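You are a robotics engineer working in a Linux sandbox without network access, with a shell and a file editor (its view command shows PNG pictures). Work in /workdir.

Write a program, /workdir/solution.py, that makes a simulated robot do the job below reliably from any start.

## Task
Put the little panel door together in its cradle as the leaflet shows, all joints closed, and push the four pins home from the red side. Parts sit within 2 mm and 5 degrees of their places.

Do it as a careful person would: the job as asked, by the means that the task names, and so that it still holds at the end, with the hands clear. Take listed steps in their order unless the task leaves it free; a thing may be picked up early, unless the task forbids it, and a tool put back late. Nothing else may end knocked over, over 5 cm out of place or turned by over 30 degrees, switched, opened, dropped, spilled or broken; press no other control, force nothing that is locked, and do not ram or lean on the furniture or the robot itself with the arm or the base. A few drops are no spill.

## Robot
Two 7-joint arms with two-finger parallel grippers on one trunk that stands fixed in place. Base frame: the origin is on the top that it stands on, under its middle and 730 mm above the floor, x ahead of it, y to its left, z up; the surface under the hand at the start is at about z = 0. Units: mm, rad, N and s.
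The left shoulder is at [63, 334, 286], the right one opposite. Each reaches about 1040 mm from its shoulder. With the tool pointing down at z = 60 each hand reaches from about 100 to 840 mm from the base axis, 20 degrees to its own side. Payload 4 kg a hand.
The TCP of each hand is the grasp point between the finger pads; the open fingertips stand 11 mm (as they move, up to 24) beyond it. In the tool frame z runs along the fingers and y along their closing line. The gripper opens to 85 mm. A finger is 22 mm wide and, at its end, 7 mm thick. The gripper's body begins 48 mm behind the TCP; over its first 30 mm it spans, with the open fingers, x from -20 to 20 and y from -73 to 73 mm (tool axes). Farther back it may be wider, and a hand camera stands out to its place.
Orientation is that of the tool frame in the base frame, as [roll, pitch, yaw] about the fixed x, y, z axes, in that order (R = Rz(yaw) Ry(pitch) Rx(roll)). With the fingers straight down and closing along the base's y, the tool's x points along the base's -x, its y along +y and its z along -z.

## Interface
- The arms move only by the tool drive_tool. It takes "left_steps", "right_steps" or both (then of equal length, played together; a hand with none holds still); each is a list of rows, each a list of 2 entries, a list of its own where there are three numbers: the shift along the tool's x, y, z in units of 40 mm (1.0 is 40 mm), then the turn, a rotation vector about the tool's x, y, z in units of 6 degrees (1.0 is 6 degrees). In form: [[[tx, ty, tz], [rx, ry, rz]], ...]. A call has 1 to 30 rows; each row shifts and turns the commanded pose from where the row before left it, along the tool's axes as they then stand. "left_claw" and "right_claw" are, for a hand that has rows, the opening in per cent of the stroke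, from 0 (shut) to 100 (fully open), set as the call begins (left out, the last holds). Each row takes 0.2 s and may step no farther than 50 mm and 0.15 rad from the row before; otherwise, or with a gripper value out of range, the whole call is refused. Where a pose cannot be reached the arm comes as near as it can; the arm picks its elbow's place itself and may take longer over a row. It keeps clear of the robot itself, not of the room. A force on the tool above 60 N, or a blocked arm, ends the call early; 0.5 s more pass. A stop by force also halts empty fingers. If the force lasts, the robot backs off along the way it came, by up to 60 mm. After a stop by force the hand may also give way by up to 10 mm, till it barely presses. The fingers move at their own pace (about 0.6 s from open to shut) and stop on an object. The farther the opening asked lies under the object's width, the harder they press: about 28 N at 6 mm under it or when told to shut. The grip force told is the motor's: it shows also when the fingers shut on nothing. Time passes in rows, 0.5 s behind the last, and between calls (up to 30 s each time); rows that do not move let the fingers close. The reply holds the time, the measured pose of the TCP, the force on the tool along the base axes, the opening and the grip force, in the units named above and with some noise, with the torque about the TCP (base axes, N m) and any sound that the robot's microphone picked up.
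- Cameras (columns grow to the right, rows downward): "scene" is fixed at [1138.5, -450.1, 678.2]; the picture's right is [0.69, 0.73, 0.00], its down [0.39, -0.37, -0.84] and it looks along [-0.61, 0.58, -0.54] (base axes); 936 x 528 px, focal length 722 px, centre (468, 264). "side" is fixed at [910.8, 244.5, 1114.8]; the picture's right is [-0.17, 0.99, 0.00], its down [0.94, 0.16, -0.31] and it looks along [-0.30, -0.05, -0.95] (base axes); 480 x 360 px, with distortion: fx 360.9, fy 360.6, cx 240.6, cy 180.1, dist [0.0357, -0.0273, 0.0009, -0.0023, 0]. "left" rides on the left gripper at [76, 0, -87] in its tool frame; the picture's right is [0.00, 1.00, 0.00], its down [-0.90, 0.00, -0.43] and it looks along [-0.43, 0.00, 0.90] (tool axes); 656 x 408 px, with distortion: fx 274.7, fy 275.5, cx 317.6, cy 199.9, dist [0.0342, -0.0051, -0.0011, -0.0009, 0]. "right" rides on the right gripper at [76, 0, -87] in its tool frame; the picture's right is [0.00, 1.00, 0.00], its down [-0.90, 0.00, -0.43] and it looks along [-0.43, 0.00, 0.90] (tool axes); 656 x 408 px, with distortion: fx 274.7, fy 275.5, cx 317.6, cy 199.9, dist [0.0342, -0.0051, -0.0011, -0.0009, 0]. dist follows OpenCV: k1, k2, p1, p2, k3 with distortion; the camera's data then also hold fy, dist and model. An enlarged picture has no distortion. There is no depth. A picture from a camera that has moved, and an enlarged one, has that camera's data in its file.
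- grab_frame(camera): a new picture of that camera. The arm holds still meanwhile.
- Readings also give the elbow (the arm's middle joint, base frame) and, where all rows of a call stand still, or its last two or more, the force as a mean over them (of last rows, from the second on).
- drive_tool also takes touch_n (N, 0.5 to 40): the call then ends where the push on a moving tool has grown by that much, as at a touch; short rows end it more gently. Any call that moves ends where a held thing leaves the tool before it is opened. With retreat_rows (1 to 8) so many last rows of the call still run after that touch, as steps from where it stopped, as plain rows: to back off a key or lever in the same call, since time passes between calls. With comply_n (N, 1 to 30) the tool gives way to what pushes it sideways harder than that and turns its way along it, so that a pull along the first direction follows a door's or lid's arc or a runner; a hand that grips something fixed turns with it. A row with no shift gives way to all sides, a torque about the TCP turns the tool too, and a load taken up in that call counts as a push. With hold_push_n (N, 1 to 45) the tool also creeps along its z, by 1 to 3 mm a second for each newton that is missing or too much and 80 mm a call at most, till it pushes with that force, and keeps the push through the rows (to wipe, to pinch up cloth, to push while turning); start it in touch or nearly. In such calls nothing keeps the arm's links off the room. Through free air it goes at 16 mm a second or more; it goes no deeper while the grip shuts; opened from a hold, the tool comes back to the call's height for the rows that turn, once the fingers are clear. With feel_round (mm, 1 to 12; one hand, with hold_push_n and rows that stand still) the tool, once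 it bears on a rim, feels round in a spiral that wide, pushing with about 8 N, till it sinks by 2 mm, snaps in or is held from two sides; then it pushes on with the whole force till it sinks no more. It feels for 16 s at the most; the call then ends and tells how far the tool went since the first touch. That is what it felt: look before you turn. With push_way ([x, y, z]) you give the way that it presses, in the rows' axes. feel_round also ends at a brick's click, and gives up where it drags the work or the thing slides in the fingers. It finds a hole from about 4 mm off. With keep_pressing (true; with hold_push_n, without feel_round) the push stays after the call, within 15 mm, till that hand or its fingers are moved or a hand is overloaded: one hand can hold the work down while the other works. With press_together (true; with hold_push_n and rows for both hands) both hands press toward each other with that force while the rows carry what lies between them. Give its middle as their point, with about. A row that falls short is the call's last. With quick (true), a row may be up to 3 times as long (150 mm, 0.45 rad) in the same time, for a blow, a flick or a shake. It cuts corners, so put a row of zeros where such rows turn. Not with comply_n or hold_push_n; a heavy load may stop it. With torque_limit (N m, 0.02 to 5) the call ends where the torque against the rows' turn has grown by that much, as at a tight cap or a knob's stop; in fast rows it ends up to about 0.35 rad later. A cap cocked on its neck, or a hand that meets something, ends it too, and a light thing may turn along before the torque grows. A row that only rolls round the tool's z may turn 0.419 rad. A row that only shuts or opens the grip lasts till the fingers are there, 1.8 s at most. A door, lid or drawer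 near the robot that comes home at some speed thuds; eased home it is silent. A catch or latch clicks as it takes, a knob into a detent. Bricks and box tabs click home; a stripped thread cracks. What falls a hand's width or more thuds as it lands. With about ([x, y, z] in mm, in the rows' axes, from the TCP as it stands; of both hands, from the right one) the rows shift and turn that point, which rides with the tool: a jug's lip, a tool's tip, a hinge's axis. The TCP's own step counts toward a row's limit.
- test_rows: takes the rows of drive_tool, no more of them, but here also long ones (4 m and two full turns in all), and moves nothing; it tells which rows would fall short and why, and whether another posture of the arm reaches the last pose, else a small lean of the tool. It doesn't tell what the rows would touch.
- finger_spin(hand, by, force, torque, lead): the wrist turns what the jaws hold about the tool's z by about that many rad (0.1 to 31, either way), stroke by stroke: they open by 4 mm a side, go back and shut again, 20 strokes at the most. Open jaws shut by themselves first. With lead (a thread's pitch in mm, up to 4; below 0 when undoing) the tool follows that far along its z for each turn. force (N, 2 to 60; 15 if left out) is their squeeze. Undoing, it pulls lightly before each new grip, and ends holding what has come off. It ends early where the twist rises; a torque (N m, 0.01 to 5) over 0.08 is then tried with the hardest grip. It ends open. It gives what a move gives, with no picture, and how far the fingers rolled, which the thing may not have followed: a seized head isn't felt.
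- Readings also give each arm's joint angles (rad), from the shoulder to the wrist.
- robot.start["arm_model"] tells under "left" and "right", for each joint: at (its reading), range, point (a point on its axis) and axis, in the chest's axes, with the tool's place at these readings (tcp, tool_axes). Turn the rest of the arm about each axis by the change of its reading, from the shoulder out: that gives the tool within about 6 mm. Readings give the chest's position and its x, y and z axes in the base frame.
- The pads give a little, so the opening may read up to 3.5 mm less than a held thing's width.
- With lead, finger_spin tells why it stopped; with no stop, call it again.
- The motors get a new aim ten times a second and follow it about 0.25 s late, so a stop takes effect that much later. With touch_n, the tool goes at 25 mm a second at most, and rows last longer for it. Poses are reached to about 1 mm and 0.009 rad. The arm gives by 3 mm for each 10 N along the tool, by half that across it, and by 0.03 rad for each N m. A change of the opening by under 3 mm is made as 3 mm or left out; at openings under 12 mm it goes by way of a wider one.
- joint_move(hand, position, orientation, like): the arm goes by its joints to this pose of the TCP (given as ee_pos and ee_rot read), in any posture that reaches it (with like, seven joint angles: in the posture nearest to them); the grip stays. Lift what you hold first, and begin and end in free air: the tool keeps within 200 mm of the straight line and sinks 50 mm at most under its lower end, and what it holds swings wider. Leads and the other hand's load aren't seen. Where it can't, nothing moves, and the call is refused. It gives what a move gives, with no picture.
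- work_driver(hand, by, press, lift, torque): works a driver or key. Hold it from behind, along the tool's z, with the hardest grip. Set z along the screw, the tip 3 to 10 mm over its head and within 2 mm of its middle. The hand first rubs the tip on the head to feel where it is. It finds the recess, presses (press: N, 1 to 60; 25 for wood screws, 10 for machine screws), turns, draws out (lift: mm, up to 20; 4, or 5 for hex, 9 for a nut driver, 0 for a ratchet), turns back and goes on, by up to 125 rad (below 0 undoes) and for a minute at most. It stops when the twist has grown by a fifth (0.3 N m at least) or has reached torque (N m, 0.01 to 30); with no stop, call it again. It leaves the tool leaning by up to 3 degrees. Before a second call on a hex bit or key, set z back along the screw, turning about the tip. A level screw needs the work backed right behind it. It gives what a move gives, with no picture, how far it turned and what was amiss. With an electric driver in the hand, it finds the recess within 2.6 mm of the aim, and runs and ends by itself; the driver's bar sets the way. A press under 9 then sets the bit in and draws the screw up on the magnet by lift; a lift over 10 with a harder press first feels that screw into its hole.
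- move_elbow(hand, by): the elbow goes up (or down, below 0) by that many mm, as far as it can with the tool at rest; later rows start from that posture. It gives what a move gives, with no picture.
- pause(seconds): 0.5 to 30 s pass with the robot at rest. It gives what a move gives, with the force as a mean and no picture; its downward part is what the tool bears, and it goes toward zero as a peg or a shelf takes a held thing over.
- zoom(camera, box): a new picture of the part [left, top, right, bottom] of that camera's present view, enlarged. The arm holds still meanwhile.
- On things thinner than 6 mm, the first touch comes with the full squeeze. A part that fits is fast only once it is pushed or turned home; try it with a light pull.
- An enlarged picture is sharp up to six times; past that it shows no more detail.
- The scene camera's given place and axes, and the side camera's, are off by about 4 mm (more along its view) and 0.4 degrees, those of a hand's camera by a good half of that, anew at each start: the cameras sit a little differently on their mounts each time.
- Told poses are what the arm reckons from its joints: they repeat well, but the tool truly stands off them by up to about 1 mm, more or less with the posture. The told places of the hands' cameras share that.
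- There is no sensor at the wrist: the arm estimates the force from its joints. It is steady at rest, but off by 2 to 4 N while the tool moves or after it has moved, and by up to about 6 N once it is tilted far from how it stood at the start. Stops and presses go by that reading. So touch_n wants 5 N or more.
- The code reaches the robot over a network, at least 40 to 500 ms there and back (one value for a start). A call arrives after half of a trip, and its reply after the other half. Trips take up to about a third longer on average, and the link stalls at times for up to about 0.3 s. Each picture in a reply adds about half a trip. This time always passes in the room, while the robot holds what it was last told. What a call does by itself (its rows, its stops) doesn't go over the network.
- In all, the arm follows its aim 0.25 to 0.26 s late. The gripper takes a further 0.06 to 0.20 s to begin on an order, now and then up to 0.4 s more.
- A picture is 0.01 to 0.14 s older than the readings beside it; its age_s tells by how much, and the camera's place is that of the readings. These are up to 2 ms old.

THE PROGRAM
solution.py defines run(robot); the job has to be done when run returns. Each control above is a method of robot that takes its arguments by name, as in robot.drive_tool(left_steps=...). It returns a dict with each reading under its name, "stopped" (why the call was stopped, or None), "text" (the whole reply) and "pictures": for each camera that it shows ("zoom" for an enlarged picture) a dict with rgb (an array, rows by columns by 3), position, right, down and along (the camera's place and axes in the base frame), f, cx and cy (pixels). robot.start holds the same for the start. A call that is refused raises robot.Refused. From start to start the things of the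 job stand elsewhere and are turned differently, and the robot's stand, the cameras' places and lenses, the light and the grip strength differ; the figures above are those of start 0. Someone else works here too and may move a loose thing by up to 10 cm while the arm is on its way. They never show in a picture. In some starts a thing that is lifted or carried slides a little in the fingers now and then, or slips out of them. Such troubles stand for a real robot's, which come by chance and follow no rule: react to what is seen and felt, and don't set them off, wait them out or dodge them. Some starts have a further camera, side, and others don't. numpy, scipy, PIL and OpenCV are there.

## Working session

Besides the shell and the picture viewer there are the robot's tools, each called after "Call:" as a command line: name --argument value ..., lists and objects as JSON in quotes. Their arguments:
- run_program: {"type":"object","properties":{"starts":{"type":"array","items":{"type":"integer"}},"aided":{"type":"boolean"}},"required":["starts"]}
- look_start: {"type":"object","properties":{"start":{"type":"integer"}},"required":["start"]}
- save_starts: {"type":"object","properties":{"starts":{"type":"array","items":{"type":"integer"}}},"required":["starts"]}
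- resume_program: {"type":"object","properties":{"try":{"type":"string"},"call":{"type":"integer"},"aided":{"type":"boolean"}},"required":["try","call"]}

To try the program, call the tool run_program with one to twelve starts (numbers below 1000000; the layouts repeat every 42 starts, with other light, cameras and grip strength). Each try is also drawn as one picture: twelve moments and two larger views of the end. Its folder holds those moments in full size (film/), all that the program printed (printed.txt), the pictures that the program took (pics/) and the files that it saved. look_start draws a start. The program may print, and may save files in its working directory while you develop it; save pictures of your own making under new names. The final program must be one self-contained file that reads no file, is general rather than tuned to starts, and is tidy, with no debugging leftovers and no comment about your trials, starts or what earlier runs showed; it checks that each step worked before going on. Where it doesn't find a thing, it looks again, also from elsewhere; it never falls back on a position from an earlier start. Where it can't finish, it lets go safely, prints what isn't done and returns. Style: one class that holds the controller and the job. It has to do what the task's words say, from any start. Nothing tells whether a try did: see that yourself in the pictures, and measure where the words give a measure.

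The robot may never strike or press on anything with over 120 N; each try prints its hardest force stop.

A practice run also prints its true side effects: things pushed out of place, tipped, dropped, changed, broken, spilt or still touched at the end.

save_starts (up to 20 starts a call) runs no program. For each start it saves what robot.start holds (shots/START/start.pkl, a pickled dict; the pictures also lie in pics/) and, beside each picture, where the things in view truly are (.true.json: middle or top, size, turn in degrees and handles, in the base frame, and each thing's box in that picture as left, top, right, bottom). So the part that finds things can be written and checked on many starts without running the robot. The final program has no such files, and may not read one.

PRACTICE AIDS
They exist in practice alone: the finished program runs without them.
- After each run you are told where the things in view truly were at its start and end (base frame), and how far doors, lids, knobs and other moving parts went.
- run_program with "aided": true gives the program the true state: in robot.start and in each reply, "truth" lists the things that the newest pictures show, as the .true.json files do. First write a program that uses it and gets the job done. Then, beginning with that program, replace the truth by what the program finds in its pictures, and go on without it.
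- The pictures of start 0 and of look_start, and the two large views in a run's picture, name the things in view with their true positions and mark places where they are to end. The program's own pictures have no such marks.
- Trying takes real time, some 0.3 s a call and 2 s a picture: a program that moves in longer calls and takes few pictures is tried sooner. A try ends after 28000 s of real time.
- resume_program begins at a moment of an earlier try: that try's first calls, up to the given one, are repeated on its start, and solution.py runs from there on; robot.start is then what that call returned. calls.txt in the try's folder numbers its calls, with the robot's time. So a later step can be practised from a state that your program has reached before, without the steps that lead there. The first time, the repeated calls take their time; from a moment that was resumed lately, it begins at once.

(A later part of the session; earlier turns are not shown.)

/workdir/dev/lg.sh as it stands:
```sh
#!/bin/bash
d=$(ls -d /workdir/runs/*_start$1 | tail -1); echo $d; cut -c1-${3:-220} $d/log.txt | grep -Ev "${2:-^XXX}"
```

```bash
cd /workdir && cat dev/f_survey.py dev/g_plan.py dev/y_debug.py dev/z_run.py
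```

```text
    def looks_round(self, hand, centre, radius, distance, lean, headings):
        """Pictures of a place from these compass headings, each leaning that many degrees off the vertical."""
        ways = [turn(h * DEG * Z) @ (np.sin(lean * DEG), 0, np.cos(lean * DEG)) for h in headings]
        return [view for view in (self.look(hand, centre, radius, distance, way) for way in ways) if view]

    def screens(self, *leave_out):
        return boxes_of([t for t in self.things if not among(t, leave_out)])

    def nearer_hand(self, point):
        return min(HANDS, key=lambda hand: np.linalg.norm(point - self.arms[hand].shoulder))

    def use(self, hand):
        """Gets the other hand out of this one's way."""
        self.park(other_hand(hand))

    # ------------------------------------------------------------ the survey

    def find_landmarks(self):
        """Finds the cradle, the two boards and the leaflet in wide pictures."""
        rounds = [("left", (560, 480), (540, 180), (380, 250)), ("right", (520, -110), (290, -170)),
                  ("left", (700, 300), (450, 650), (450, 0)), ("right", (450, 60), (600, -300), (200, -350))]
        found, views = {}, {hand: [] for hand in HANDS}
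        for number, (hand, *spots) in enumerate(rounds):
            self.use(hand)
            views[hand] += [v for v in (self.look(hand, np.r_[spot, 0], 900, 500) for spot in spots) if v]
            for kind in LANDMARK_EDGES:
                if kind not in found and (number or kind != "stile board"):
                    best = find_standing(kind, views[hand], list(found.values()))
                    log(kind, hand, vars(best).get("share"), best.score)
                    if best.score > (4.5 if kind == "leaflet" else 6) and best.share > 0.52:
                        found[kind] = best
            if len(found) == len(LANDMARK_EDGES):
                return found
        raise Stuck("cannot find the " + " or the ".join(set(LANDMARK_EDGES) - set(found)))

    def align_camera(self, hand, mark):
        """Finds how the camera truly sits on the hand, from pictures of a landmark at three rolls of the wrist."""
        poses = pose(pointing_down(np.arange(12) * 30 * DEG), mark.T[:3, 3] + 270 * Z)
        rolls, views = postures(self.arms[hand], poses, 0)[0][:, 6], []
        for roll in np.array([2.3, 0.2, -1.9]) * np.sign(self.joints(hand)[6]):
            if self.travel_to_any(hand, poses, 3 * np.abs(rolls - roll)):
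                views.append(self.shoot(hand, mark.T[:3, 3] + 30 * Z, 170))
        if len(views) < 3:
            views += self.looks_round(hand, mark.T[:3, 3] + 30 * Z, 170, 330, 25, (90, 180, 270))
        options = [thing(mark.kind, mark.T @ pose(turn(angle * Z))) for angle in (0, np.pi)]
        for option in options:
            option.fix = calibrate(option, views, self.screens(mark))
            for view in views:
                view.T = view.told @ option.fix
            option.share = edge_support([option], views, self.screens(mark))[0]
        best = max(options, key=lambda option: option.share)
        log("calibrated", hand, [o.share for o in options], best.fix[:3, 3])
        mark.T, self.mount_fix[hand] = best.T, best.fix
        for view in views:
            view.T = view.told @ best.fix
        return views

    def inspect(self, hand, part, views):
        """Looks at a stile or rail till it is clear what it is and where its groove lies."""
        length = part.T[:3, 0 if part.kind == "stile" else 2]
        sides = [s * axis for axis in part.T[:3, :3].T for s in (1, -1) if abs(axis @ length) < 0.5 and abs(axis[2]) < 0.75]
        sides.sort(key=lambda side: side @ (part.T[:3, 3] - self.arms[hand].shoulder))
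        ways = [(unit(side * (1, 1, 0)) + slant * length) * (1, 1, 0) + rise * Z
                for rise, slant in ((1.1, 0), (1.4, 0.8), (1.4, -0.8)) for side in sides]
        views = list(views) if part.kind == "stile" else []
        while True:
            best, lead = identify(part, views, self.screens(part))
            log("identify", best.kind, best.T[:3, 3], best.T[:3, 2], lead, len(views))
            if lead > 1.2 and len(views) > 1 or not ways:
                break
            view = self.look(hand, part.T[:3, 3], part.shape.radius + 20, 230, ways.pop(0))
            if view:
                views.append(view)
                fit([part], views, self.screens(part), loose(part, 1.5, 1.5))
        vars(part).update(vars(best))

    def missing(self):
        """How many of each family of parts are still to be found."""
        lack = Counter(family(place.kind) for step in self.steps for place in step)
        return lack - Counter(family(t.kind) for t in self.things)

    def forget(self, part):
        self.things = [t for t in self.things if t is not part]

    def update(self, hand, views, centre, families):
        """Forgets the loose parts that the views show to be gone, and finds missing ones of these families."""
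        for part in [part for part in self.loose_parts() if np.linalg.norm(part.T[:3, 3] - centre) < 220]:
            seen, screens = thing(part.kind, part.T), self.screens(part)
            if refit([seen], views, screens, [loose(part, 2, 2)]) < 0.3 and edge_support([part], views, screens)[1] > 40:
                log("gone", part.kind, part.T[:3, 3])
                self.forget(part)
                families = [*families, family(part.kind)]
        before = len(self.things)
        for name in ("panel", "stile", "rail", "pin"):
            lack = self.missing()[name] * (name in families)
            if lack and name == "panel":
                self.things += find_panels(self.boards[1], views, self.things)
            elif lack and name == "pin":
                self.things += find_pins(lack, views, self.things)
            elif lack:
                self.things += find_bars("end rail" if name == "rail" else name, lack, views, self.things, centre, 450)
        self.unknown_height = LYING
        for part in self.things[before:]:
            log("found", part.kind, part.T[:3, 3], part.share, part.amount, part.colour)
            if family(part.kind) in ("stile", "rail"):
                self.inspect(hand, part, views)

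    def search(self, near, families, most=20, views=None):
        """Looks for missing parts round near and then further afield; tells whether any turned up."""
        start, end = (board.T[:3, 3] for board in self.boards)
        side = 190 * unit(np.cross(Z, end - start))
        spots = [start + along * (end - start) + across * side
                 for along, across in product(np.linspace(-0.25, 1.25, 6), (-1, 0, 1))]
        near, lack = near * (1, 1, 0), self.missing().total()
        spots = sorted((s for s in spots if np.linalg.norm(s - near) > 90), key=lambda s: np.linalg.norm(s - near))
        views = views or {hand: [] for hand in HANDS}
        for spot in [near, *spots][:most]:
            if not set(families) & set(self.missing()):
                break
            hand, self.unknown_height = self.nearer_hand(spot), UPRIGHT
            log("search", hand, spot, self.missing())
            self.use(hand)
            views[hand] += self.looks_round(hand, spot + 15 * Z, 190, 340, 25, range(30, 360, 72 if spot is near else 120))
            keep("search", (views[hand][-9:], [(t.kind, t.T) for t in self.things], spot))
            self.update(hand, views[hand][-9:], spot, families)
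        return self.missing().total() < lack

    def survey(self):
        """Finds everything that the job needs."""
        for hand in HANDS:
            self.move(hand, shifted(self.tool(hand), max(0, 340 - self.tool(hand)[2, 3]) * Z))
        marks = self.find_landmarks()
        self.things, self.cradle = list(marks.values()), marks["cradle"]
        self.boards = marks["stile board"], marks["rail board"]
        start, end = (board.T[:3, 3] for board in self.boards)
        self.beyond = np.array([bar(at + 400 * way, at + 900 * way, Z, 900, TALLEST)
                                for at, way in ((start, unit(start - end)), (end, unit(end - start)))])
        for hand, mark, board, families in (("right", self.boards[0], self.boards[0], ("stile", "pin")),
                                            ("left", self.cradle, self.boards[1], ("panel", "rail"))):
            self.unknown_height = UPRIGHT
            self.use(hand)
            self.align_camera(hand, mark)
            views = self.looks_round(hand, board.T[:3, 3] + 15 * Z, 265, 410, 23, range(0, 360, 60))
            fit([board], views, self.screens(board), freedom(*STANDING))
            keep("board", (views, [(t.kind, t.T) for t in self.things]))
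            self.update(hand, views, board.T[:3, 3], families)
            self.search(board.T[:3, 3], families, 5, {hand: views, other_hand(hand): []})

    def find_door(self, hand):
        """Finds the cradle anew, with all that stands in it."""
        door, middle = [self.cradle, *self.placed_parts()], self.cradle.T[:3, 3]
        self.move(hand, shifted(self.tool(hand), 90 * Z))
        self.unknown_height = TALLEST
        views = self.looks_round(hand, middle, 330, 520, 18, (0, 120, 240)) + [self.overview(middle, 330)]
        self.unknown_height = LYING
        found = find_standing("cradle", views, [t for t in self.things if not among(t, door)])
        log("door found", vars(found).get("T"), found.score, vars(found).get("share"))
        if found.score < 4:
            raise Stuck("cannot find the cradle again")
        nudge(door, step_to(self.cradle.T, found.T))

    # ------------------------------------------------------------ planning

    def placed_parts(self):
        return [place.part for step in self.steps for place in step if place.part]

    def loose_parts(self):
        return [t for t in self.things if t.kind in GRASPS and not among(t, self.placed_parts())]

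    def stop_at(self, place):
        """A place in the door as the end of a leg: the bottom stile's goes by the cradle, the others by that stile."""
        first = self.steps[0][0]
        door = self.cradle.T if place is first or not first.part else first.part.T @ inverse(first.T)
        return Record(T=door @ place.T, out=door[:3, :3] @ place.out * (place.depth + HOVER), place=place, aloft=False)

    def access(self, hand, part, stop, other=None, crowd=NO_BOXES):
        """For each grasp, the best tool pose to take the part at this stop or to leave it there, and its cost.

        The part comes or goes along the vector stop.out; the open hand comes or goes along its own axis.
        Given the access at the leg's other end, only the grasps that are best there are weighed.
        """
        table = other.table if other else GRASPS[part.kind]
        costs = other.total if other else table.cost
        wanted = np.argsort(costs)[:min(150 if other and not stop.place else len(costs), np.isfinite(costs).sum())]
        fixed = np.concatenate([self.obstacles(hand, [part], False), crowd])
        poses = (stop.T @ np.array(part.shape.same))[None] @ table.G[wanted, None]
        wrist = poses[..., :3, 3] - self.arms[hand].hand * poses[..., :3, 2]
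        possible = (wrist[..., 2] > 50) & (poses[..., 2, 2] < (0.6 if stop.aloft else 0.1))
        possible &= np.linalg.norm(wrist - self.arms[hand].shoulder, axis=-1) < self.arms[hand].upper + self.arms[hand].fore
        cost, posture = np.full(poses.shape[:2], np.inf), np.zeros(poses.shape[:2] + (7,))
        for width in np.unique(table.width[wanted]):
            i, j = np.nonzero(possible & (table.width[wanted] == width)[:, None])
            shut, wide = hand_boxes(width), hand_boxes(width + 7)
            room = np.full(len(i), 12.0)
            for boxes, back, share, slack in ((wide[[0, 6]], 0, 0, 0), (wide, 0, 0, 0), (shut, 0, 0, 0), (wide, 30, 0, 1),
                                              (wide, 65, 0, 2), (wide, BACK, 0, 12), (shut, 0, 0.3, 0),
                                              (shut, 0, 0.65, 1), (shut, 0, 1, 2)):
                if len(i):
                    tool = shifted(poses[i, j] @ pose(p=-back * Z), share * stop.out)
                    room = np.minimum(room, clearance(placed(tool, boxes), fixed, 12 + slack) - slack)
                    i, j, room = (a[room > self.least_room] for a in (i, j, room))
            if len(i):
                at = poses[i, j]
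                posture[i, j], cost[i, j] = self.reach(
                    hand, np.stack([at, at @ pose(p=-BACK * Z), shifted(at, stop.out)], 1), fixed)
                cost[i, j] += 4 * np.exp((0.8 - room) / 1.5) + 0.1 * (12 - room) + self.blindness(hand, stop, at)
                for tool in self.failed[hand]:
                    cost[i, j] += 4 * (np.linalg.norm(apply(at, [0 * Z, -60 * Z, 60 * X]) - apply(tool, [0 * Z, -60 * Z, 60 * X]),
                                                      axis=-1).max(-1) < 25)
        best = (np.arange(len(wanted)), cost.argmin(1))
        found = Record(hand=hand, stop=stop, table=table, cost=np.full(len(costs), np.inf), tool=np.zeros((len(costs), 4, 4)),
                       q=np.zeros((len(costs), 7)))
        found.cost[wanted], found.tool[wanted], found.q[wanted] = cost[best], poses[best], posture[best]
        found.total = table.cost + found.cost
        return found

    def blindness(self, hand, stop, tools):
        """The cost of tool poses from which the camera cannot see the part's leading end go in."""
        if not stop.place:
            return 0.0
        if stop.place.kind in ("stile", "panel"):
            return 1.5 * (1 + tools[:, 2, 2])
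        tip = apply(stop.T, (0, 0, -PIN_END if stop.place.kind == "pin" else -RAIL_END))
        p = apply(inverse(tools @ self.mount[hand]), [tip])[:, 0]
        return np.clip((np.abs(np.arctan2(p[:, 1], p[:, 2]) + 5 * DEG) - 22 * DEG) / (10 * DEG), 0, 3)

    @np.errstate(invalid="ignore")
    def leg(self, part, take, put):
        """The best grasp for one hand's move of the part from one stop to the next."""
        k = (take.total + put.cost).argmin()
        ends = [Record(**vars(end.stop), tool=end.tool[k], q=end.q[k]) for end in (take, put)]
        return Record(part=part, hand=take.hand, cost=take.total[k] + put.cost[k], take=ends[0], put=ends[1],
                      width=take.table.width[k], terms=(take.total[k] - take.cost[k], take.cost[k], put.cost[k]))

    def stop_of(self, part):
        """Where the part lies, with the way along which it lifts clear of what is round it."""
        if part.out is not None:
            return Record(T=part.T, out=part.out, place=None, aloft=False, snag=0)
        fixed = self.screens(part)
        upright = max((s * part.T[:3, k] for k in range(3) for s in (1, -1)), key=lambda axis: axis[2])
        ways = [upright if part.kind == "panel" else Z] + [unit(Z + lean * turn(k * np.pi / 4 * Z) @ X)
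                                                           for lean in (0.3, 0.8) for k in range(8)]
        here, rise = clearance(boxes_of([part]), fixed), np.arange(4, 200, 6.0)
        options = []
        for way in ways:
            gaps = clearance(placed(shifted(part.T, rise[:, None] * way), part.shape.boxes), fixed)
            end = next(iter(np.nonzero((gaps > 15) & (rise > 50))[0]), len(rise) - 1)
            options.append((max(min(here, 0) - gaps[:end + 1].min() - 1, 0), rise[end] * way))
        snag, out = min(options, key=lambda option: option[0])
        return Record(T=part.T, out=out, place=None, aloft=False, snag=snag)

    def rests(self, part):
        """For each way that the part can lie on a board, the stop with the most room round it."""
        form, length = part.shape, X if part.kind == "stile" else Z
        for at in PANEL_STANDS if part.kind == "panel" else ():
            T = self.boards[1].T @ pose(p=at) @ PANEL_IN_STAND
            if clearance(placed(T, form.boxes), self.screens(part, self.boards[1])) > 0:
                yield Record(T=T, out=60 * Z, place=None, aloft=False)
        spots = np.array(list(product(range(-100, 101, 20), range(-140, 141, 20), [BOARD_TOP])))
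        for board, up, yaw in product(self.boards, RESTS_ON[part.kind], np.arange(12) * 30 * DEG):
            R = turn(yaw * Z) @ frame(up, length).T
            poses = pose(R, spots - (form.corners @ R[2]).min() * Z)
            poses = board.T @ poses[(np.abs(apply(poses, form.corners)[..., :2]) < (128, 158)).all((1, 2))]
            others = np.concatenate([self.screens(part, board), boxes_of([board])[1:]])
            room = clearance(placed(poses, form.boxes), others, 60)
            if room.max(initial=0) > 10:
                best = (room - 0.04 * np.linalg.norm(poses[:, :3, 3], axis=1)).argmax()
                yield Record(T=poses[best], out=55 * Z, place=None, aloft=False)

    def meetings(self, part):
        """Stops in the air where one hand can pass a stile to the other."""
        for ahead, yaw, roll in product((480, 600), np.arange(6) * 30 * DEG, np.arange(8) * 45 * DEG):
            if part.kind == "stile":
                yield Record(T=pose(turn(yaw * Z) @ turn(roll * X), (ahead, 0, 370)), out=Z, place=None, aloft=True)

    def detours(self, part, takes, puts, stops):
        """Plans in two legs by way of one of the stops."""
        for stop in stops:
            seconds = [self.leg(part, self.access(put.hand, part, stop, put), put) for put in puts]
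            for second, take in product(sorted(seconds, key=lambda leg: leg.cost)[:2], takes):
                if np.isfinite(second.cost) and not (stop.aloft and take.hand == second.hand):
                    crowd = NO_BOXES
                    if stop.aloft:
                        crowd = grown(np.concatenate([
                            placed(second.take.tool @ pose(p=-np.arange(0, BACK + 1, 50)[:, None] * Z),
                                   hand_boxes(second.width + 45)).reshape(-1, 4, 4),
                            link_boxes(self.arms[second.hand], second.take.q)]), 15)
                    yield [self.leg(part, take, self.access(take.hand, part, stop, take, crowd)), second]

    def present_hold(self, hand):
        """The access to a part that the hand holds already."""
        hold, free = self.held[hand], np.zeros(1)
        return Record(hand=hand, stop=Record(T=hold.part.T, aloft=False, snag=0), cost=free, total=free,
                      tool=self.tool(hand)[None], q=self.joints(hand)[None],
                      table=Record(G=inverse(hold.in_tool)[None], width=np.array([hold.width]), cost=free))

    def plan(self, places):
        """The cheapest legs that bring a part to one of the places, or None."""
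        def cost(legs):
            return sum(leg.cost + 2 for leg in legs) + 3 * legs[0].take.snag

        stops = [self.stop_at(place) for place in places]
        for self.least_room in ROOMS:
            takes = [(self.held[hand].part, [self.present_hold(hand)]) for hand in HANDS if self.held[hand]]
            takes = takes or [(part, [self.access(hand, part, self.stop_of(part)) for hand in HANDS])
                              for part in self.loose_parts() if any(place.kind == part.kind for place in places)]
            plans = [[self.leg(part, take, self.access(take.hand, part, stop, take))] for part, options in takes
                     for take, stop in product(options, stops) if stop.place.kind == part.kind]
            for ways, limit in ((self.rests, 11), (self.meetings, 30)):
                for part, options in takes:
                    options = [take for take in options if np.isfinite(take.cost).any()]
                    if options and min(map(cost, plans), default=np.inf) > limit:
                        puts = [self.access(hand, part, stop) for hand, stop in product(HANDS, stops)
                                if stop.place.kind == part.kind]
                        plans += self.detours(part, options, puts, ways(part))
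            if np.isfinite(min(map(cost, plans), default=np.inf)):
                return min(plans, key=cost)
        return None

    def plan_aside(self, part, takes):
        """The cheapest leg that lays the part on a board, as a list of one, or None."""
        legs = [self.leg(part, take, self.access(take.hand, part, stop, take))
                for take, stop in product(takes, self.rests(part))]
        return sorted((leg for leg in legs if np.isfinite(leg.cost)), key=lambda leg: leg.cost)[:1]


import pickle as _pk, os as _os, time as _tm
np.set_printoptions(precision=2, suppress=True, linewidth=200, legacy="1.25")
_KEPT, _CALLS, _N = {}, [0], [0]
def _fmt(a):
    if isinstance(a, (float, np.floating)): return "%.2f" % a
    if isinstance(a, (list, tuple)): return "(" + " ".join(map(_fmt, a)) + ")"
    if isinstance(a, np.ndarray) and a.shape == (6,): return _fmt(a[:3]) + _fmt(a[3:] / DEG)
    if isinstance(a, np.ndarray) and a.ndim == 1: return "[" + " ".join("%.1f" % v for v in a) + "]"
    return str(a)
def log(*a):
    with open("log.txt", "a") as f: f.write("%d " % _CALLS[0] + " ".join(map(_fmt, a)) + "\n")
def _strip(x):
    if isinstance(x, Record) and hasattr(x, "rgb"): return Record(**{**vars(x), "cache": {}})
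    if isinstance(x, (list, tuple)): return type(x)(map(_strip, x))
    return x
def keep(key, x):
    _N[0] += 1
    _pk.dump(_strip(x), open("%s_%03d.pkl" % (key, _CALLS[0]), "wb"))
def picture(tag, v, things):
    im = v.rgb.copy()
    for t in things:
        line = outline(v, t, boxes_of([o for o in things if o is not t]))
        for u in line.uv: cv2.circle(im, tuple(np.round(u * 8).astype(int)), 7, (0, 255, 255) if t.kind in GRASPS else (60, 60, 255), -1, cv2.LINE_AA, 3)
    cv2.imwrite("o_%03d_%s.jpg" % (_CALLS[0], tag), im[..., ::-1])
def spy(job, tag, centre=None, radius=170):
    p = job.scene; C = camera_pose(p)
    c = apply(inverse(C), apply(job.cradle.T, (0, 0, 130)) if centre is None else centre)
    m = p["f"] * c[:2] / c[2] + (p["cx"], p["cy"]); h = p["f"] * radius / c[2] * np.array((1.5, 1))
    size = np.array(p["rgb"].shape[1::-1]); h = np.minimum(h, size / 2); m = np.clip(m, h, size - h)
    cv2.imwrite("s_%03d_%s.jpg" % (_CALLS[0], tag.replace(" ", "_")), job.robot.zoom(camera="scene", box=list(np.r_[m - h, m + h]))["pictures"]["zoom"]["rgb"][..., ::-1])
def checkpoint(job, name):
    log("CHECKPOINT", name, job.reading["time"])
    _pk.dump({k: _strip(v) for k, v in vars(job).items() if k not in ("robot", "reading")}, open("ck_%d.pkl" % _CALLS[0], "wb"))
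_TRUTH = []
def truths(job):
    rows = [(family(t["name"]), np.array(t.get("centre", t.get("top")), float), t.get("tilt"), t.get("yaw")) for t in _TRUTH]
    c = [r for r in rows if r[0] == "cradle"]
    if not c: return ""
    F = inverse(pose(job.cradle.T[:3, :3], c[0][1] - 32 * Z))
    return " ".join("%s%s/%s" % (n[:2], np.round(apply(F, p)).astype(int).tolist(), t) for n, p, t, _ in rows if n != "cradle" and np.linalg.norm(apply(F, p)[:2] / (150, 70)) < 1.2).replace(", ", ",")
_JOB, _TOLD = [], set()
def _watch():
    job = _JOB[0]
    if not job.things or not job.placed_parts() and job.missing(): return
    for t in _TRUTH:
        fam, c = family(t["name"]), np.array(t.get("centre", t.get("top")))
        if fam in ("stile", "rail", "pin", "panel", "cradle"):
            d = min([np.linalg.norm((o.T[:3, 3] - c) * (1, 1, fam != "cradle")) for o in job.things if family(o.kind) == fam] + [999])
            if d > 7 and (fam, *c) not in _TOLD:
                _TOLD.add((fam, *c)); log("TRUTH-OFF", t["name"], c, t.get("yaw"), t.get("tilt"), d)
class _Counted:
    def __init__(s, robot): s._r = robot; s.start = robot.start; s.Refused = robot.Refused
    def __getattr__(s, n):
        f = getattr(s._r, n)
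        def call(**k):
            _CALLS[0] += 1
            try: r = f(**k)
            except s.Refused as e:
                log("REFUSED", n, e); raise
            if r.get("truth"):
                _TRUTH[:] = r["truth"]; _watch()
            if r.get("stopped") and "touch_n" not in k: log("STOPPED", n, r["stopped"])
            return r
        return call
def make_job(robot):
    robot = _Counted(robot)
    if robot.start["time"] > 0:
        path = open("/workdir/resume.txt").read().strip()
        job = DoorJob.__new__(DoorJob); vars(job).update(_pk.load(open(path, "rb"))); job.robot = robot; job.reading = robot.start
        _CALLS[0] = int(path.split("_")[-1][:-4])
        for t in job.things: t.shape = SHAPES[t.kind]
        _JOB.append(job)
        return job, True
    job = DoorJob(robot); job.scene = robot.start["pictures"]["scene"]
    _JOB.append(job)
    return job, False
def run(robot):
    job, resumed = make_job(robot)
    job.run()
    job.look("left", job.cradle.T[:3, 3] + 120 * Z, 200, 400); log("END", job.reading["time"], truths(job)); job.park("left"); spy(job, "end")
```

```bash
cd /workdir && cat dev/b_shapes.py | sed -n 1,285p
```

```text
# ---------------------------------------------------------------- boxes and clearance
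# A box is a 4 x 4 pose whose last row holds its half sizes.

def span(v):
    return (-v, v) if np.isscalar(v) else v


def box(x, y, z):
    ends = np.array([span(x), span(y), span(z)], float)
    B = pose(p=ends.mean(1))
    B[3, :3] = np.abs(ends[:, 1] - ends[:, 0]) / 2
    return B


def bar(a, b, across, half_x, half_y):
    """A box from a to b, its y axis toward across."""
    a, b = np.asarray(a, float), np.asarray(b, float)
    B = pose(frame(b - a, across), (a + b) / 2)
    B[..., 3, 0], B[..., 3, 1], B[..., 3, 2] = half_x, half_y, np.linalg.norm(b - a, axis=-1) / 2
    return B


def placed(T, boxes):
    rigid = boxes.copy()
    rigid[..., 3, :3] = 0
    moved = T[..., None, :, :] @ rigid
    moved[..., 3, :3] = boxes[..., 3, :3]
    return moved


def grown(boxes, margin):
    boxes = np.array(boxes)
    boxes[..., 3, :3] += margin
    return boxes


def separation(A, B):
    """The widest gap along a separating axis for pairs of boxes, below 0 where they overlap."""
    a, b = A[:, 3, :3], B[:, 3, :3]
    R = np.swapaxes(A[:, :3, :3], 1, 2) @ B[:, :3, :3]
    t = np.einsum("nij,ni->nj", A[:, :3, :3], B[:, :3, 3] - A[:, :3, 3])
    S = np.abs(R)
    gap = np.maximum((np.abs(t) - a - np.einsum("nij,nj->ni", S, b)).max(1),
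                     (np.abs(np.einsum("nij,ni->nj", R, t)) - b - np.einsum("nij,ni->nj", S, a)).max(1))
    u, v = [1, 2, 0], [2, 0, 1]
    length = np.sqrt(np.maximum(1 - R ** 2, 0))
    cross = (np.abs(t[:, v, None] * R[:, u] - t[:, u, None] * R[:, v]) - a[:, u, None] * S[:, v]
             - a[:, v, None] * S[:, u] - b[:, None, u] * S[:, :, v] - b[:, None, v] * S[:, :, u])
    return np.maximum(gap, np.where(length > 0.05, cross / np.maximum(length, 0.05), -1e9).max((1, 2)))


def clearance(moving, fixed, cap=25.0):
    """For each set of boxes in moving (..., n, 4, 4), its least gap to the fixed boxes, at most cap."""
    flat = moving.reshape(-1, 4, 4)
    gaps = np.full(len(flat), float(cap))
    middles, size = flat[:, :3, 3].copy(), np.linalg.norm(flat[:, 3, :3], axis=1)
    if len(flat):
        low, high = (middles - size[:, None]).min(0), (middles + size[:, None]).max(0)
        fixed = fixed[separation(fixed, np.broadcast_to(box(*zip(low, high)), fixed.shape)) < cap]
    for B in fixed:
        outside = np.maximum(np.abs((middles - B[:3, 3]) @ B[:3, :3]) - B[3, :3], 0)
        near = np.nonzero(np.einsum("nc,nc->n", outside, outside) < (size + np.maximum(gaps, 0.01)) ** 2)[0]
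        if len(near):
            gaps[near] = np.minimum(gaps[near], separation(flat[near], np.broadcast_to(B, (len(near), 4, 4))))
    return gaps.reshape(moving.shape[:-2]).min(-1)


# ---------------------------------------------------------------- the robot's body

def fingertip(opening):
    """How far the fingertips stand beyond the TCP."""
    return np.sqrt(57 ** 2 - (opening / 2 - 6) ** 2) - 33


def finger_boxes(opening):
    w, tip = opening / 2, fingertip(opening)
    boxes = []
    for s in (-1, 1):
        knee = (0, s * (56 + 0.22 * w), -65 - 0.54 * w)
        boxes += [box(11, (s * w, s * (w + 7)), (tip - 38, tip)),
                  box(8, (s * (w + 7), s * (w + 13.5)), (tip - 40, tip - 7)),
                  box(15, (s * (w + 1.5), s * (w + 34)), (tip - 58, tip - 38)),
                  bar((0, s * (w + 7.5), tip - 48), (0, s * 13, -86), Y, 19.5, 6),
                  bar((0, s * (w + 27), tip - 48), knee, Y, 15, 8),
                  bar((0, s * 30, -88), np.array(knee) + (0, s * 6, -4), Y, 15, 9)]
    return np.array(boxes)


HAND_BODY = grown([box(15, 42, (-104, -49)), box(36, 36, (-146, -102)), box((-57, -30), 18, (-121, -83)),
                   box((64, 100), 17, (-118, -83)), box((36, 70), 8, (-129, -104)),
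                   box((36, 80), 42, (-166, -140)), box(41, 41, (-355, -146))], 3)
NO_BOXES = np.zeros((0, 4, 4))
ROOM = np.array([box(3000, 3000, (-200, 0)), box(75, 75, (0, 140)), box((-150, 35), 45, (140, 900)),
                 box((5, 115), (275, 385), (0, 350)), box((5, 115), (-385, -275), (0, 350)),
                 box((-900, -130), 3000, (0, 2000))])


def hand_boxes(opening):
    return np.concatenate([finger_boxes(opening), HAND_BODY])


def link_boxes(arm, q):
    """Boxes round the forearm and the outer half of the upper arm."""
    _, points, axes = forward(arm, q)
    ends = points[..., 2:4, :], points[..., [3, 5], :]
    way = unit(ends[1] - ends[0])
    return bar(ends[0] - 45 * way, ends[1] + 45 * way, axes[..., 3:4, :], 54, 54)


# ---------------------------------------------------------------- the things of the job

def block(x, y, z):
    return np.array(list(product(span(x), span(y), span(z))), float)


def mirrored(points, axis):
    return [points, points * (1 - 2 * axis)]


def circle(centre, radius, normal, corners=10):
    u = np.roll(normal, 1)
    angle = np.arange(corners)[:, None] * 2 * np.pi / corners
    return np.array(centre) + radius * (np.cos(angle) * u + np.sin(angle) * np.cross(normal, u))


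def patch(x, y, z):
    return block(x, y, (z, z))[[0, 2, 6, 4]]


def planes_of(pieces):
    """The face planes of convex pieces, padded to one length."""
    planes = [np.unique(np.round(ConvexHull(points).equations, 6) + 0.0, axis=0) for points in pieces]
    most = max(map(len, planes))
    return np.array([np.r_[p, np.tile([0, 0, 0, -1.0], (most - len(p), 1))] for p in planes])


def inside(planes, points):
    return ((planes[..., :3] @ points.T + planes[..., 3:]).max(1) < 1e-4).any(0)


def edges_of(points, planes):
    on = np.abs(points @ planes[:, :3].T + planes[:, 3]) < 1e-3
    for i, j in zip(*np.nonzero(np.triu(on.T.astype(int) @ on, 1) > 1)):
        ends = points[on[:, i] & on[:, j]]
        along = ends @ np.cross(planes[i, :3], planes[j, :3])
        if np.ptp(along) > 1e-3:
            yield ends[along.argmin()], ends[along.argmax()], planes[i, :3], planes[j, :3]


def face_spots(pieces, planes, count):
    """Points spread evenly over the outer faces, as rows of place, normal and the piece's number."""
    rng = np.random.default_rng(0)
    hulls = [ConvexHull(points) for points in pieces]
    corners = np.concatenate([hull.points[hull.simplices] for hull in hulls])
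    tags = np.concatenate([np.c_[hull.equations[:, :3], np.full(len(hull.simplices), i)]
                           for i, hull in enumerate(hulls)])
    area = np.linalg.norm(np.cross(corners[:, 1] - corners[:, 0], corners[:, 2] - corners[:, 0]), axis=1)
    chosen = rng.choice(len(area), 5 * count, p=area / area.sum())
    points = np.einsum("nk,nkc->nc", rng.dirichlet((1.5, 1.5, 1.5), len(chosen)), corners[chosen])
    free = ~np.any([inside(planes, points + reach * tags[chosen, :3]) for reach in (0.5, 7)], axis=0)
    return np.c_[points, tags[chosen]][free][:count]


def shape(pieces, colours, boxes, marks=(), same=(), step=7.0, smooth=False):
    """A thing's model: convex pieces with their colours, outlines marked on them, and coarse boxes.

    same lists the turns, in half turns, that leave the thing as it was.
    """
    planes = planes_of(pieces)
    edges = [edge for points, own in zip(pieces, planes) for edge in edges_of(points, own)]
    edges += [(a, b, normal, normal) for line, normal in marks for a, b in zip(line, np.roll(line, 1, 0))]
    samples = []
    for a, b, n1, n2 in edges:
        length = np.linalg.norm(b - a)
        count = max(1, round(length / np.clip(length / 5, step / 2, step)))
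        points = a + (np.arange(count)[:, None] + 0.5) / count * (b - a)
        filled = np.ones(count)
        if n1 is not n2:
            u, v = 0.1 * np.linalg.pinv(np.array([n1, n2])).T
            filled = np.sum([inside(planes, points + s * u + t * v) for s, t in product((-1, 1), repeat=2)], 0)
        samples += [np.r_[p, unit(b - a), n1, n2, length / count, f == 1] for p, f in zip(points, filled) if f % 2]
    samples, spots = np.array(samples), face_spots(pieces, planes, 150)
    colours = np.array(colours + colours[-1:] * (len(pieces) - len(colours)))
    corners = np.concatenate(pieces)
    return Record(planes=planes, points=samples[:, :3], along=samples[:, 3:6], span=samples[:, 12],
                  normals=samples[:, 6:12].reshape(-1, 2, 3), convex=samples[:, 13] > 0, smooth=smooth,
                  spots=spots[:, :3], spot_normals=spots[:, 3:6], spot_colours=colours[spots[:, 6].astype(int)],
                  boxes=np.array(boxes), radius=np.linalg.norm(corners, axis=1).max(), corners=corners,
                  same=[pose()] + [pose(turn(np.pi * axis)) for axis in same])


OAK, BEECH, GREY, RED, WALNUT, PAPER, PLAIN = range(7)
BASE_TOP, BOARD_TOP = 40.0, 9.0
MORTISE_PITCH, RAIL_BODY, RAIL_END = 117.0, 59.0, 83.0
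PIN_END, PIN_NECK = 26.0, -2.0


def cradle_shape():
    def fence(sign, top):
        return np.r_[block(85, (sign * 9.35, sign * 23.35), (40, top - 3)),
                     block(85, (sign * 12.3, sign * 23.35), (top, top))]
    stop = np.r_[block((135.6, 149.7), 20, (40, 51)), block((138.6, 149.7), 20, (54, 54))]
    return shape([block(150, 70, (0, 40)), fence(1, 64), fence(-1, 54), *mirrored(stop, X)], [BEECH],
                 [box(150, 70, (0, 40)), box(85, (9.4, 23.4), (40, 64)), box(85, (-23.4, -9.4), (40, 54)),
                  box((135.6, 150), 20, (40, 54)), box((-150, -135.6), 20, (40, 54))],
                 marks=[(patch(130, (-65, -45), 40), Z)], step=10)


def stile_shape():
    pieces = [block(135, 9, (-18, -10)), *mirrored(block(135, (3.05, 9), (-10, 18)), Y),
              *mirrored(block((127, 135), 3.05, (-10, 18)), X), *mirrored(block((10.1, 107), 3.05, (-10, 10.3)), X)]
    holes = [(circle((x * MORTISE_PITCH, 9 * y, 6), 4.1, y * Y), y * Y) for x, y in product((-1, 1), repeat=2)]
    return shape(pieces, [OAK], [box(135, 9, 18)], marks=holes, same=[Z], step=9)


def rail_shape(end):
    tenon = np.r_[block(9.85, 2.8, (RAIL_BODY, RAIL_END - 3)), block(7.5, 1.8, (RAIL_END, RAIL_END))]
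    pieces = [*mirrored(block(18, (3.05, 9), RAIL_BODY), Y), block((-18 if end else -10, 10), 3.05, RAIL_BODY),
              *mirrored(tenon, Z)]
    holes = [(circle((0, 2.8 * y, 71 * z), 4.4, y * Y), y * Y) for y, z in product((-1, 1), repeat=2)]
    return shape(pieces, [OAK], [box(18, 9, RAIL_BODY), box(9.9, 2.8, RAIL_END)], marks=holes if end else (),
                 same=[X] if end else [X, Y, Z], step=7)


def panel_shape():
    pieces = [np.r_[block(47.5, 2.6, 62.5), block(45.6, 1.3, 66.5)],
              np.r_[block(36.5, 2.6, 55.5), block(24.6, 6.9, 43.6)]]
    return shape(pieces, [WALNUT], [box(47.5, 2.6, 66.5), box(31, 7, 50)], same=[X, Y, Z], step=8)


def pin_shape():
    def lathe(*profile):
        return np.concatenate([circle((0, 0, z), r, Z, 20) for z, r in profile])
    head = lathe((PIN_NECK, 7.1), (PIN_NECK + 0.5, 7.55), (PIN_END - 1.2, 7.55), (PIN_END, 6.5))
    shaft = lathe((-PIN_END, 1.9), (-19.5, 3.8), (PIN_NECK, 3.8))
    return shape([head, shaft], [RED, PLAIN], [box(7, 7, (PIN_NECK, PIN_END)), box(3.5, 3.5, (-PIN_END, PIN_NECK))],
                 same=[k / 12 * Z for k in range(1, 24)], step=4, smooth=True)


PANEL_STANDS, PANEL_IN_STAND = ((40, -5, 0), (-40, -100, 0)), pose(p=78.5 * Z)


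def rail_board_shape():
    pieces = [block(125, 155, (0, 9)), block(110, (81, 109), (9, 35))]
    boxes = [box(125, 155, (0, 9)), box(110, (81, 109), (9, 35))]
    for at in PANEL_STANDS:
        pieces += [p + at for p in [block(55, 14, (9, 21)), *mirrored(block((40, 55), 14, (21, 49)), X)]]
        boxes += list(placed(pose(p=at), np.array([box(55, 14, (9, 21)), box((40, 55), 14, (21, 49)),
                                                   box((-55, -40), 14, (21, 49))])))
    slots = [(patch((x - 10.3, x + 10.3), (91.7, 98.3), 35), Z) for x in (-80, 0, 80)]
    return shape(pieces, [GREY, BEECH], boxes, marks=slots, step=12)


def stile_board_shape():
    holes = [(circle((-75, y, 35), 3.8, Z, 8), Z) for y in (-105, -35, 35, 105)]
    return shape([block(125, 155, (0, 9)), block((-88, -62), 125, (9, 35))], [GREY, BEECH],
                 [box(125, 155, (0, 9)), box((-88, -62), 125, (9, 35))], marks=holes, step=12)


def leaflet_shape():
    foot, top = np.array((0, -96, 1)), np.array((0, 55, 263))
    sheet = pose(frame(np.cross(X, top - foot), top - foot), foot)
    cells = [(apply(sheet, patch((x, x + 102), (y, y + 133), 0.5)), sheet[:3, 2])
             for x, y in ((-204, 6), (0, 6), (-102, 139), (102, 139), (102, 6))]
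    return shape([apply(sheet, block(210, (0, 302), 0.5))], [PAPER],
                 [bar(foot, top, Y, 210, 3), box(210, 96, (0, 2)), box(140, (20, 96), (0, 200))], marks=cells, step=16)


SHAPES = {"cradle": cradle_shape(), "stile": stile_shape(), "end rail": rail_shape(True),
          "centre rail": rail_shape(False), "panel": panel_shape(), "pin": pin_shape(),
          "rail board": rail_board_shape(), "stile board": stile_board_shape(), "leaflet": leaflet_shape()}


def thing(kind, T):
    return Record(kind=kind, shape=SHAPES[kind], T=T, out=None)


def family(kind):
    return kind.split()[-1]


def boxes_of(things):
    return np.concatenate([placed(t.T, t.shape.boxes) for t in things] + [NO_BOXES])
```

```bash
cd /workdir && dev/lg.sh 0 'TRUTH-OFF|advance|CHECKPOINT' 260 | awk '$1>=330' | head -90
```

```text
331 hover pin [1.5 -2.4 -0.3][0.4 -1.8 -3.0] 0.80 77.89 0.77
335 closed [0.3 0.2 0.8][0.2 -0.3 -0.0] 14.90 [1.4 0.1 0.6]
341   door [-0.0 -0.6 -0.5][-0.1 -0.0 0.2] (0.83 256.15)
342   scene [0.7 -0.3 1.1][-0.1 -0.1 -0.2] 0.79 833.65
342   part [0.1 -0.7 1.5][0.5 -0.0 0.2] ((0.84 29.46) (0.00 0.00))
342   room 6.83
344   door [-0.4 0.9 0.3][-0.1 -0.0 -0.0] (0.85 245.20)
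345   scene [0.9 -1.3 0.2][0.1 -0.0 -0.0] 0.79 807.83
345   part [0.2 0.2 -0.1][-0.3 0.0 0.1] ((0.83 29.30) (0.00 0.00))
349   door [-0.1 -0.5 -0.1][-0.0 -0.0 -0.1] (0.86 237.14)
350   scene [0.3 0.4 0.2][0.1 0.0 0.1] 0.78 790.57
350   part [-0.1 0.4 0.3][0.7 -0.0 0.2] ((0.77 25.73) (0.00 0.00))
350   misfit 14.00 0.95
353   door [-0.2 0.6 -0.1][0.0 -0.0 -0.0] (0.85 223.85)
354   scene [0.3 -0.7 0.2][0.1 0.0 0.1] 0.78 773.00
354   part [0.1 1.8 0.4][-0.3 0.0 -0.1] ((0.84 27.54) (0.88 5.75))
354   misfit -2.50 0.65
357   door [0.5 0.4 -0.2][0.0 0.0 -0.2] (0.83 402.32)
358   scene [-0.5 -0.4 0.2][-0.1 -0.0 0.1] 0.79 783.95
358   part [-0.1 0.7 0.1][0.3 0.7 -1.5] ((0.88 49.17) (0.82 5.56))
358 RESULT second lower pin 0.87 0.75 st[-1,0,57]/0 st[0,1,211]/180 pi[-118,-10,63]/92 pi[116,-11,63]/92 ra[116,0,134]/180 ra[0,1,134]/180 ra[-117,1,134]/180 pa[57,1,134]/0 pa[-59,0,134]/0
358 PLAN first upper pin ((left second upper pin [0.3 0.7 0.4] 15 [-0.0 0.0 -1.0] [0.3 -0.0 -1.0])) 0.80 656.30
363 hover pin [-1.1 -2.5 -0.2][-0.3 -0.1 0.8] 0.85 86.77 0.67
370 closed [-0.7 -0.3 -0.8][-0.2 -0.0 0.4] 14.90 [1.8 -0.7 2.3]
375   door [0.7 -0.3 0.9][0.1 -0.1 -0.0] (0.80 361.02)
376   scene [0.8 -0.6 0.2][0.1 0.0 0.0] 0.81 389.87
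376   part [1.0 0.4 1.0][-1.1 0.0 -0.3] ((0.87 52.72) (0.82 31.96))
376   room 7.73
378   door [-0.2 0.6 0.4][0.3 -0.1 0.2] (0.73 506.01)
379   scene [-0.3 0.4 -0.6][-0.2 0.1 -0.1] 0.81 408.92
379   part [-0.1 -0.3 0.7][-0.5 0.0 -0.1] ((0.82 48.40) (0.61 6.00))
384   door [0.2 -0.0 -0.1][0.1 0.0 -0.1] (0.55 568.60)
385   scene [2.5 -3.5 1.2][0.3 -0.3 0.3] 0.78 402.71
385   part [0.1 0.4 -0.5][-0.0 0.0 -0.0] ((0.94 36.23) (0.00 0.00))
385   misfit 14.00 2.62
388   door [-0.2 -0.0 0.7][0.1 0.2 0.1] (0.59 599.25)
389   scene [1.1 -0.4 0.3][0.2 -0.1 -0.1] 0.77 394.19
389   part [0.1 -0.2 0.7][-0.7 0.0 0.0] ((0.77 18.19) (0.44 7.32))
389   misfit -3.50 2.59
389 RETRY second upper pin
393   door [0.0 0.0 0.0][0.0 0.0 0.0] (0.34 504.00)
394 FAILED pin
394 PLAN first upper pin ((left first upper pin [0.0 0.0 1.0] 15 [0.3 0.1 -1.0] [0.0 0.1 -1.0])) 0.80 720.90
396   door [0.0 0.0 0.0][0.0 0.0 0.0] (0.08 198.11)
397 STOPPED drive_tool stopped in row 4 (left hand): the held thing left the tool; the commanded pose is now the measured one
404 door found [[ -0.98  -0.18   0.   732.95]
 [  0.18  -0.98  -0.   363.21]
 [  0.     0.     1.    -0.81]
 [  0.     0.     0.     1.  ]] 12.93 0.62
404 FAILED pin
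404 SLIPPED pin [489.7 285.7 393.5] 0.00 , 0.3, 2.2]
right_ft_torque: [-0.08, 0.24, -0.02]
right_opening: 85.1
right_finger_force: 0.1
right_joint angles: [-0.328, 0.208, 0.766, 1.377, -0.145, 1.613, 0.559]
right_elbow: [144.3, -366.0, 697.0]
chest position: [0.1, -0.1, 285.9]
chest axes: [[1.0, 0.0, 0.0], [0.0, 1.0, 0.0], [0.0, 0.0, 1.0]]
406 search left [489.7 285.7 0.0] Counter({'pin': 1})
417 found pin [649.2 -15.3 36.9] 0.55 33.02 0.33
417 PLAN first upper pin ((left second upper pin [1.0 0.3 2.9] 15 [-0.1 -0.6 -0.8] [0.5 0.2 -0.8])) 0.80 766.60
420 hover pin [4.9 -9.8 0.4][-1.0 -1.9 1.8] 0.62 88.71 0.30
427 closed [-0.5 -0.3 -0.9][-0.2 0.1 0.0] 0.00 [0.1 0.4 2.3]
429 FAILED pin
429 PLAN first upper pin ((left second upper pin [1.0 0.6 2.9] 15 [0.2 -0.1 -1.0] [0.5 0.2 -0.8])) 0.80 795.80
433 hover pin [-1.9 -14.3 -0.1][2.9 5.4 -1.5] 0.62 89.48 0.46
440 closed [-0.8 -0.7 -0.9][-0.2 -0.0 0.3] 0.00 [0.4 -0.2 1.0]
442 FAILED pin
442 PLAN first upper pin ((left second upper pin [1.0 0.4 3.6] 15 [0.1 -0.1 -1.0] [0.5 0.2 -0.8])) 0.80 831.50
445 hover pin [11.5 -11.2 -0.4][0.3 0.5 9.1] 0.45 75.78 0.47
445 FAILED pin
445 search right [663.8 -50.6 0.0] Counter({'pin': 1})
459 search left [739.3 11.3 0.3] Counter({'pin': 1})
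468 found pin [656.8 -40.5 36.7] 0.64 27.27 0.45
468 PLAN first upper pin ((left second upper pin [1.0 0.8 2.9] 15 [0.3 0.2 -0.9] [0.5 0.2 -0.8])) 0.80 893.50
471 hover pin [-6.8 -9.0 -0.6][2.0 5.5 1.8] 0.62 93.90 0.56
478 closed [-0.2 -0.5 0.6][-0.3 -0.1 0.1] 0.00 [0.9 -1.5 1.5]
480 FAILED pin
480 PLAN first upper pin ((left second upper pin [1.0 1.7 2.9] 15 [0.0 -0.2 -1.0] [0.5 0.2 -0.8])) 0.80 919.60
483 hover pin [2.7 9.7 0.2][-2.1 -4.1 -9.4] 0.55 90.62 0.37
490 closed [0.3 0.5 -0.6][-0.2 -0.0 -0.0] 0.00 [0.5 -1.0 1.8]
492 FAILED pin
492 PLAN first upper pin ((left second upper pin [1.0 0.4 3.6] 15 [0.2 -0.1 -1.0] [0.5 0.2 -0.8])) 0.80 938.10
495 hover pin [10.3 -8.7 -0.5][0.2 0.5 1.0] 0.53 75.71 0.50
502 closed [-0.5 0.2 0.8][-0.2 0.6 0.3] 0.00 [0.9 -1.7 0.1]
504 FAILED pin
504 PLAN first upper pin ((left second upper pin [1.0 3.9 3.6] 15 [-0.0 -0.5 -0.9] [0.5 0.2 -0.8])) 0.80 963.40
507 hover pin [5.9 9.0 -0.3][0.4 0.5 -1.0] 0.63 82.56 0.39
514 closed [-0.7 0.0 -0.0][-0.3 0.2 -0.0] 0.00 [-0.4 -0.1 1.2]
516 FAILED pin
```

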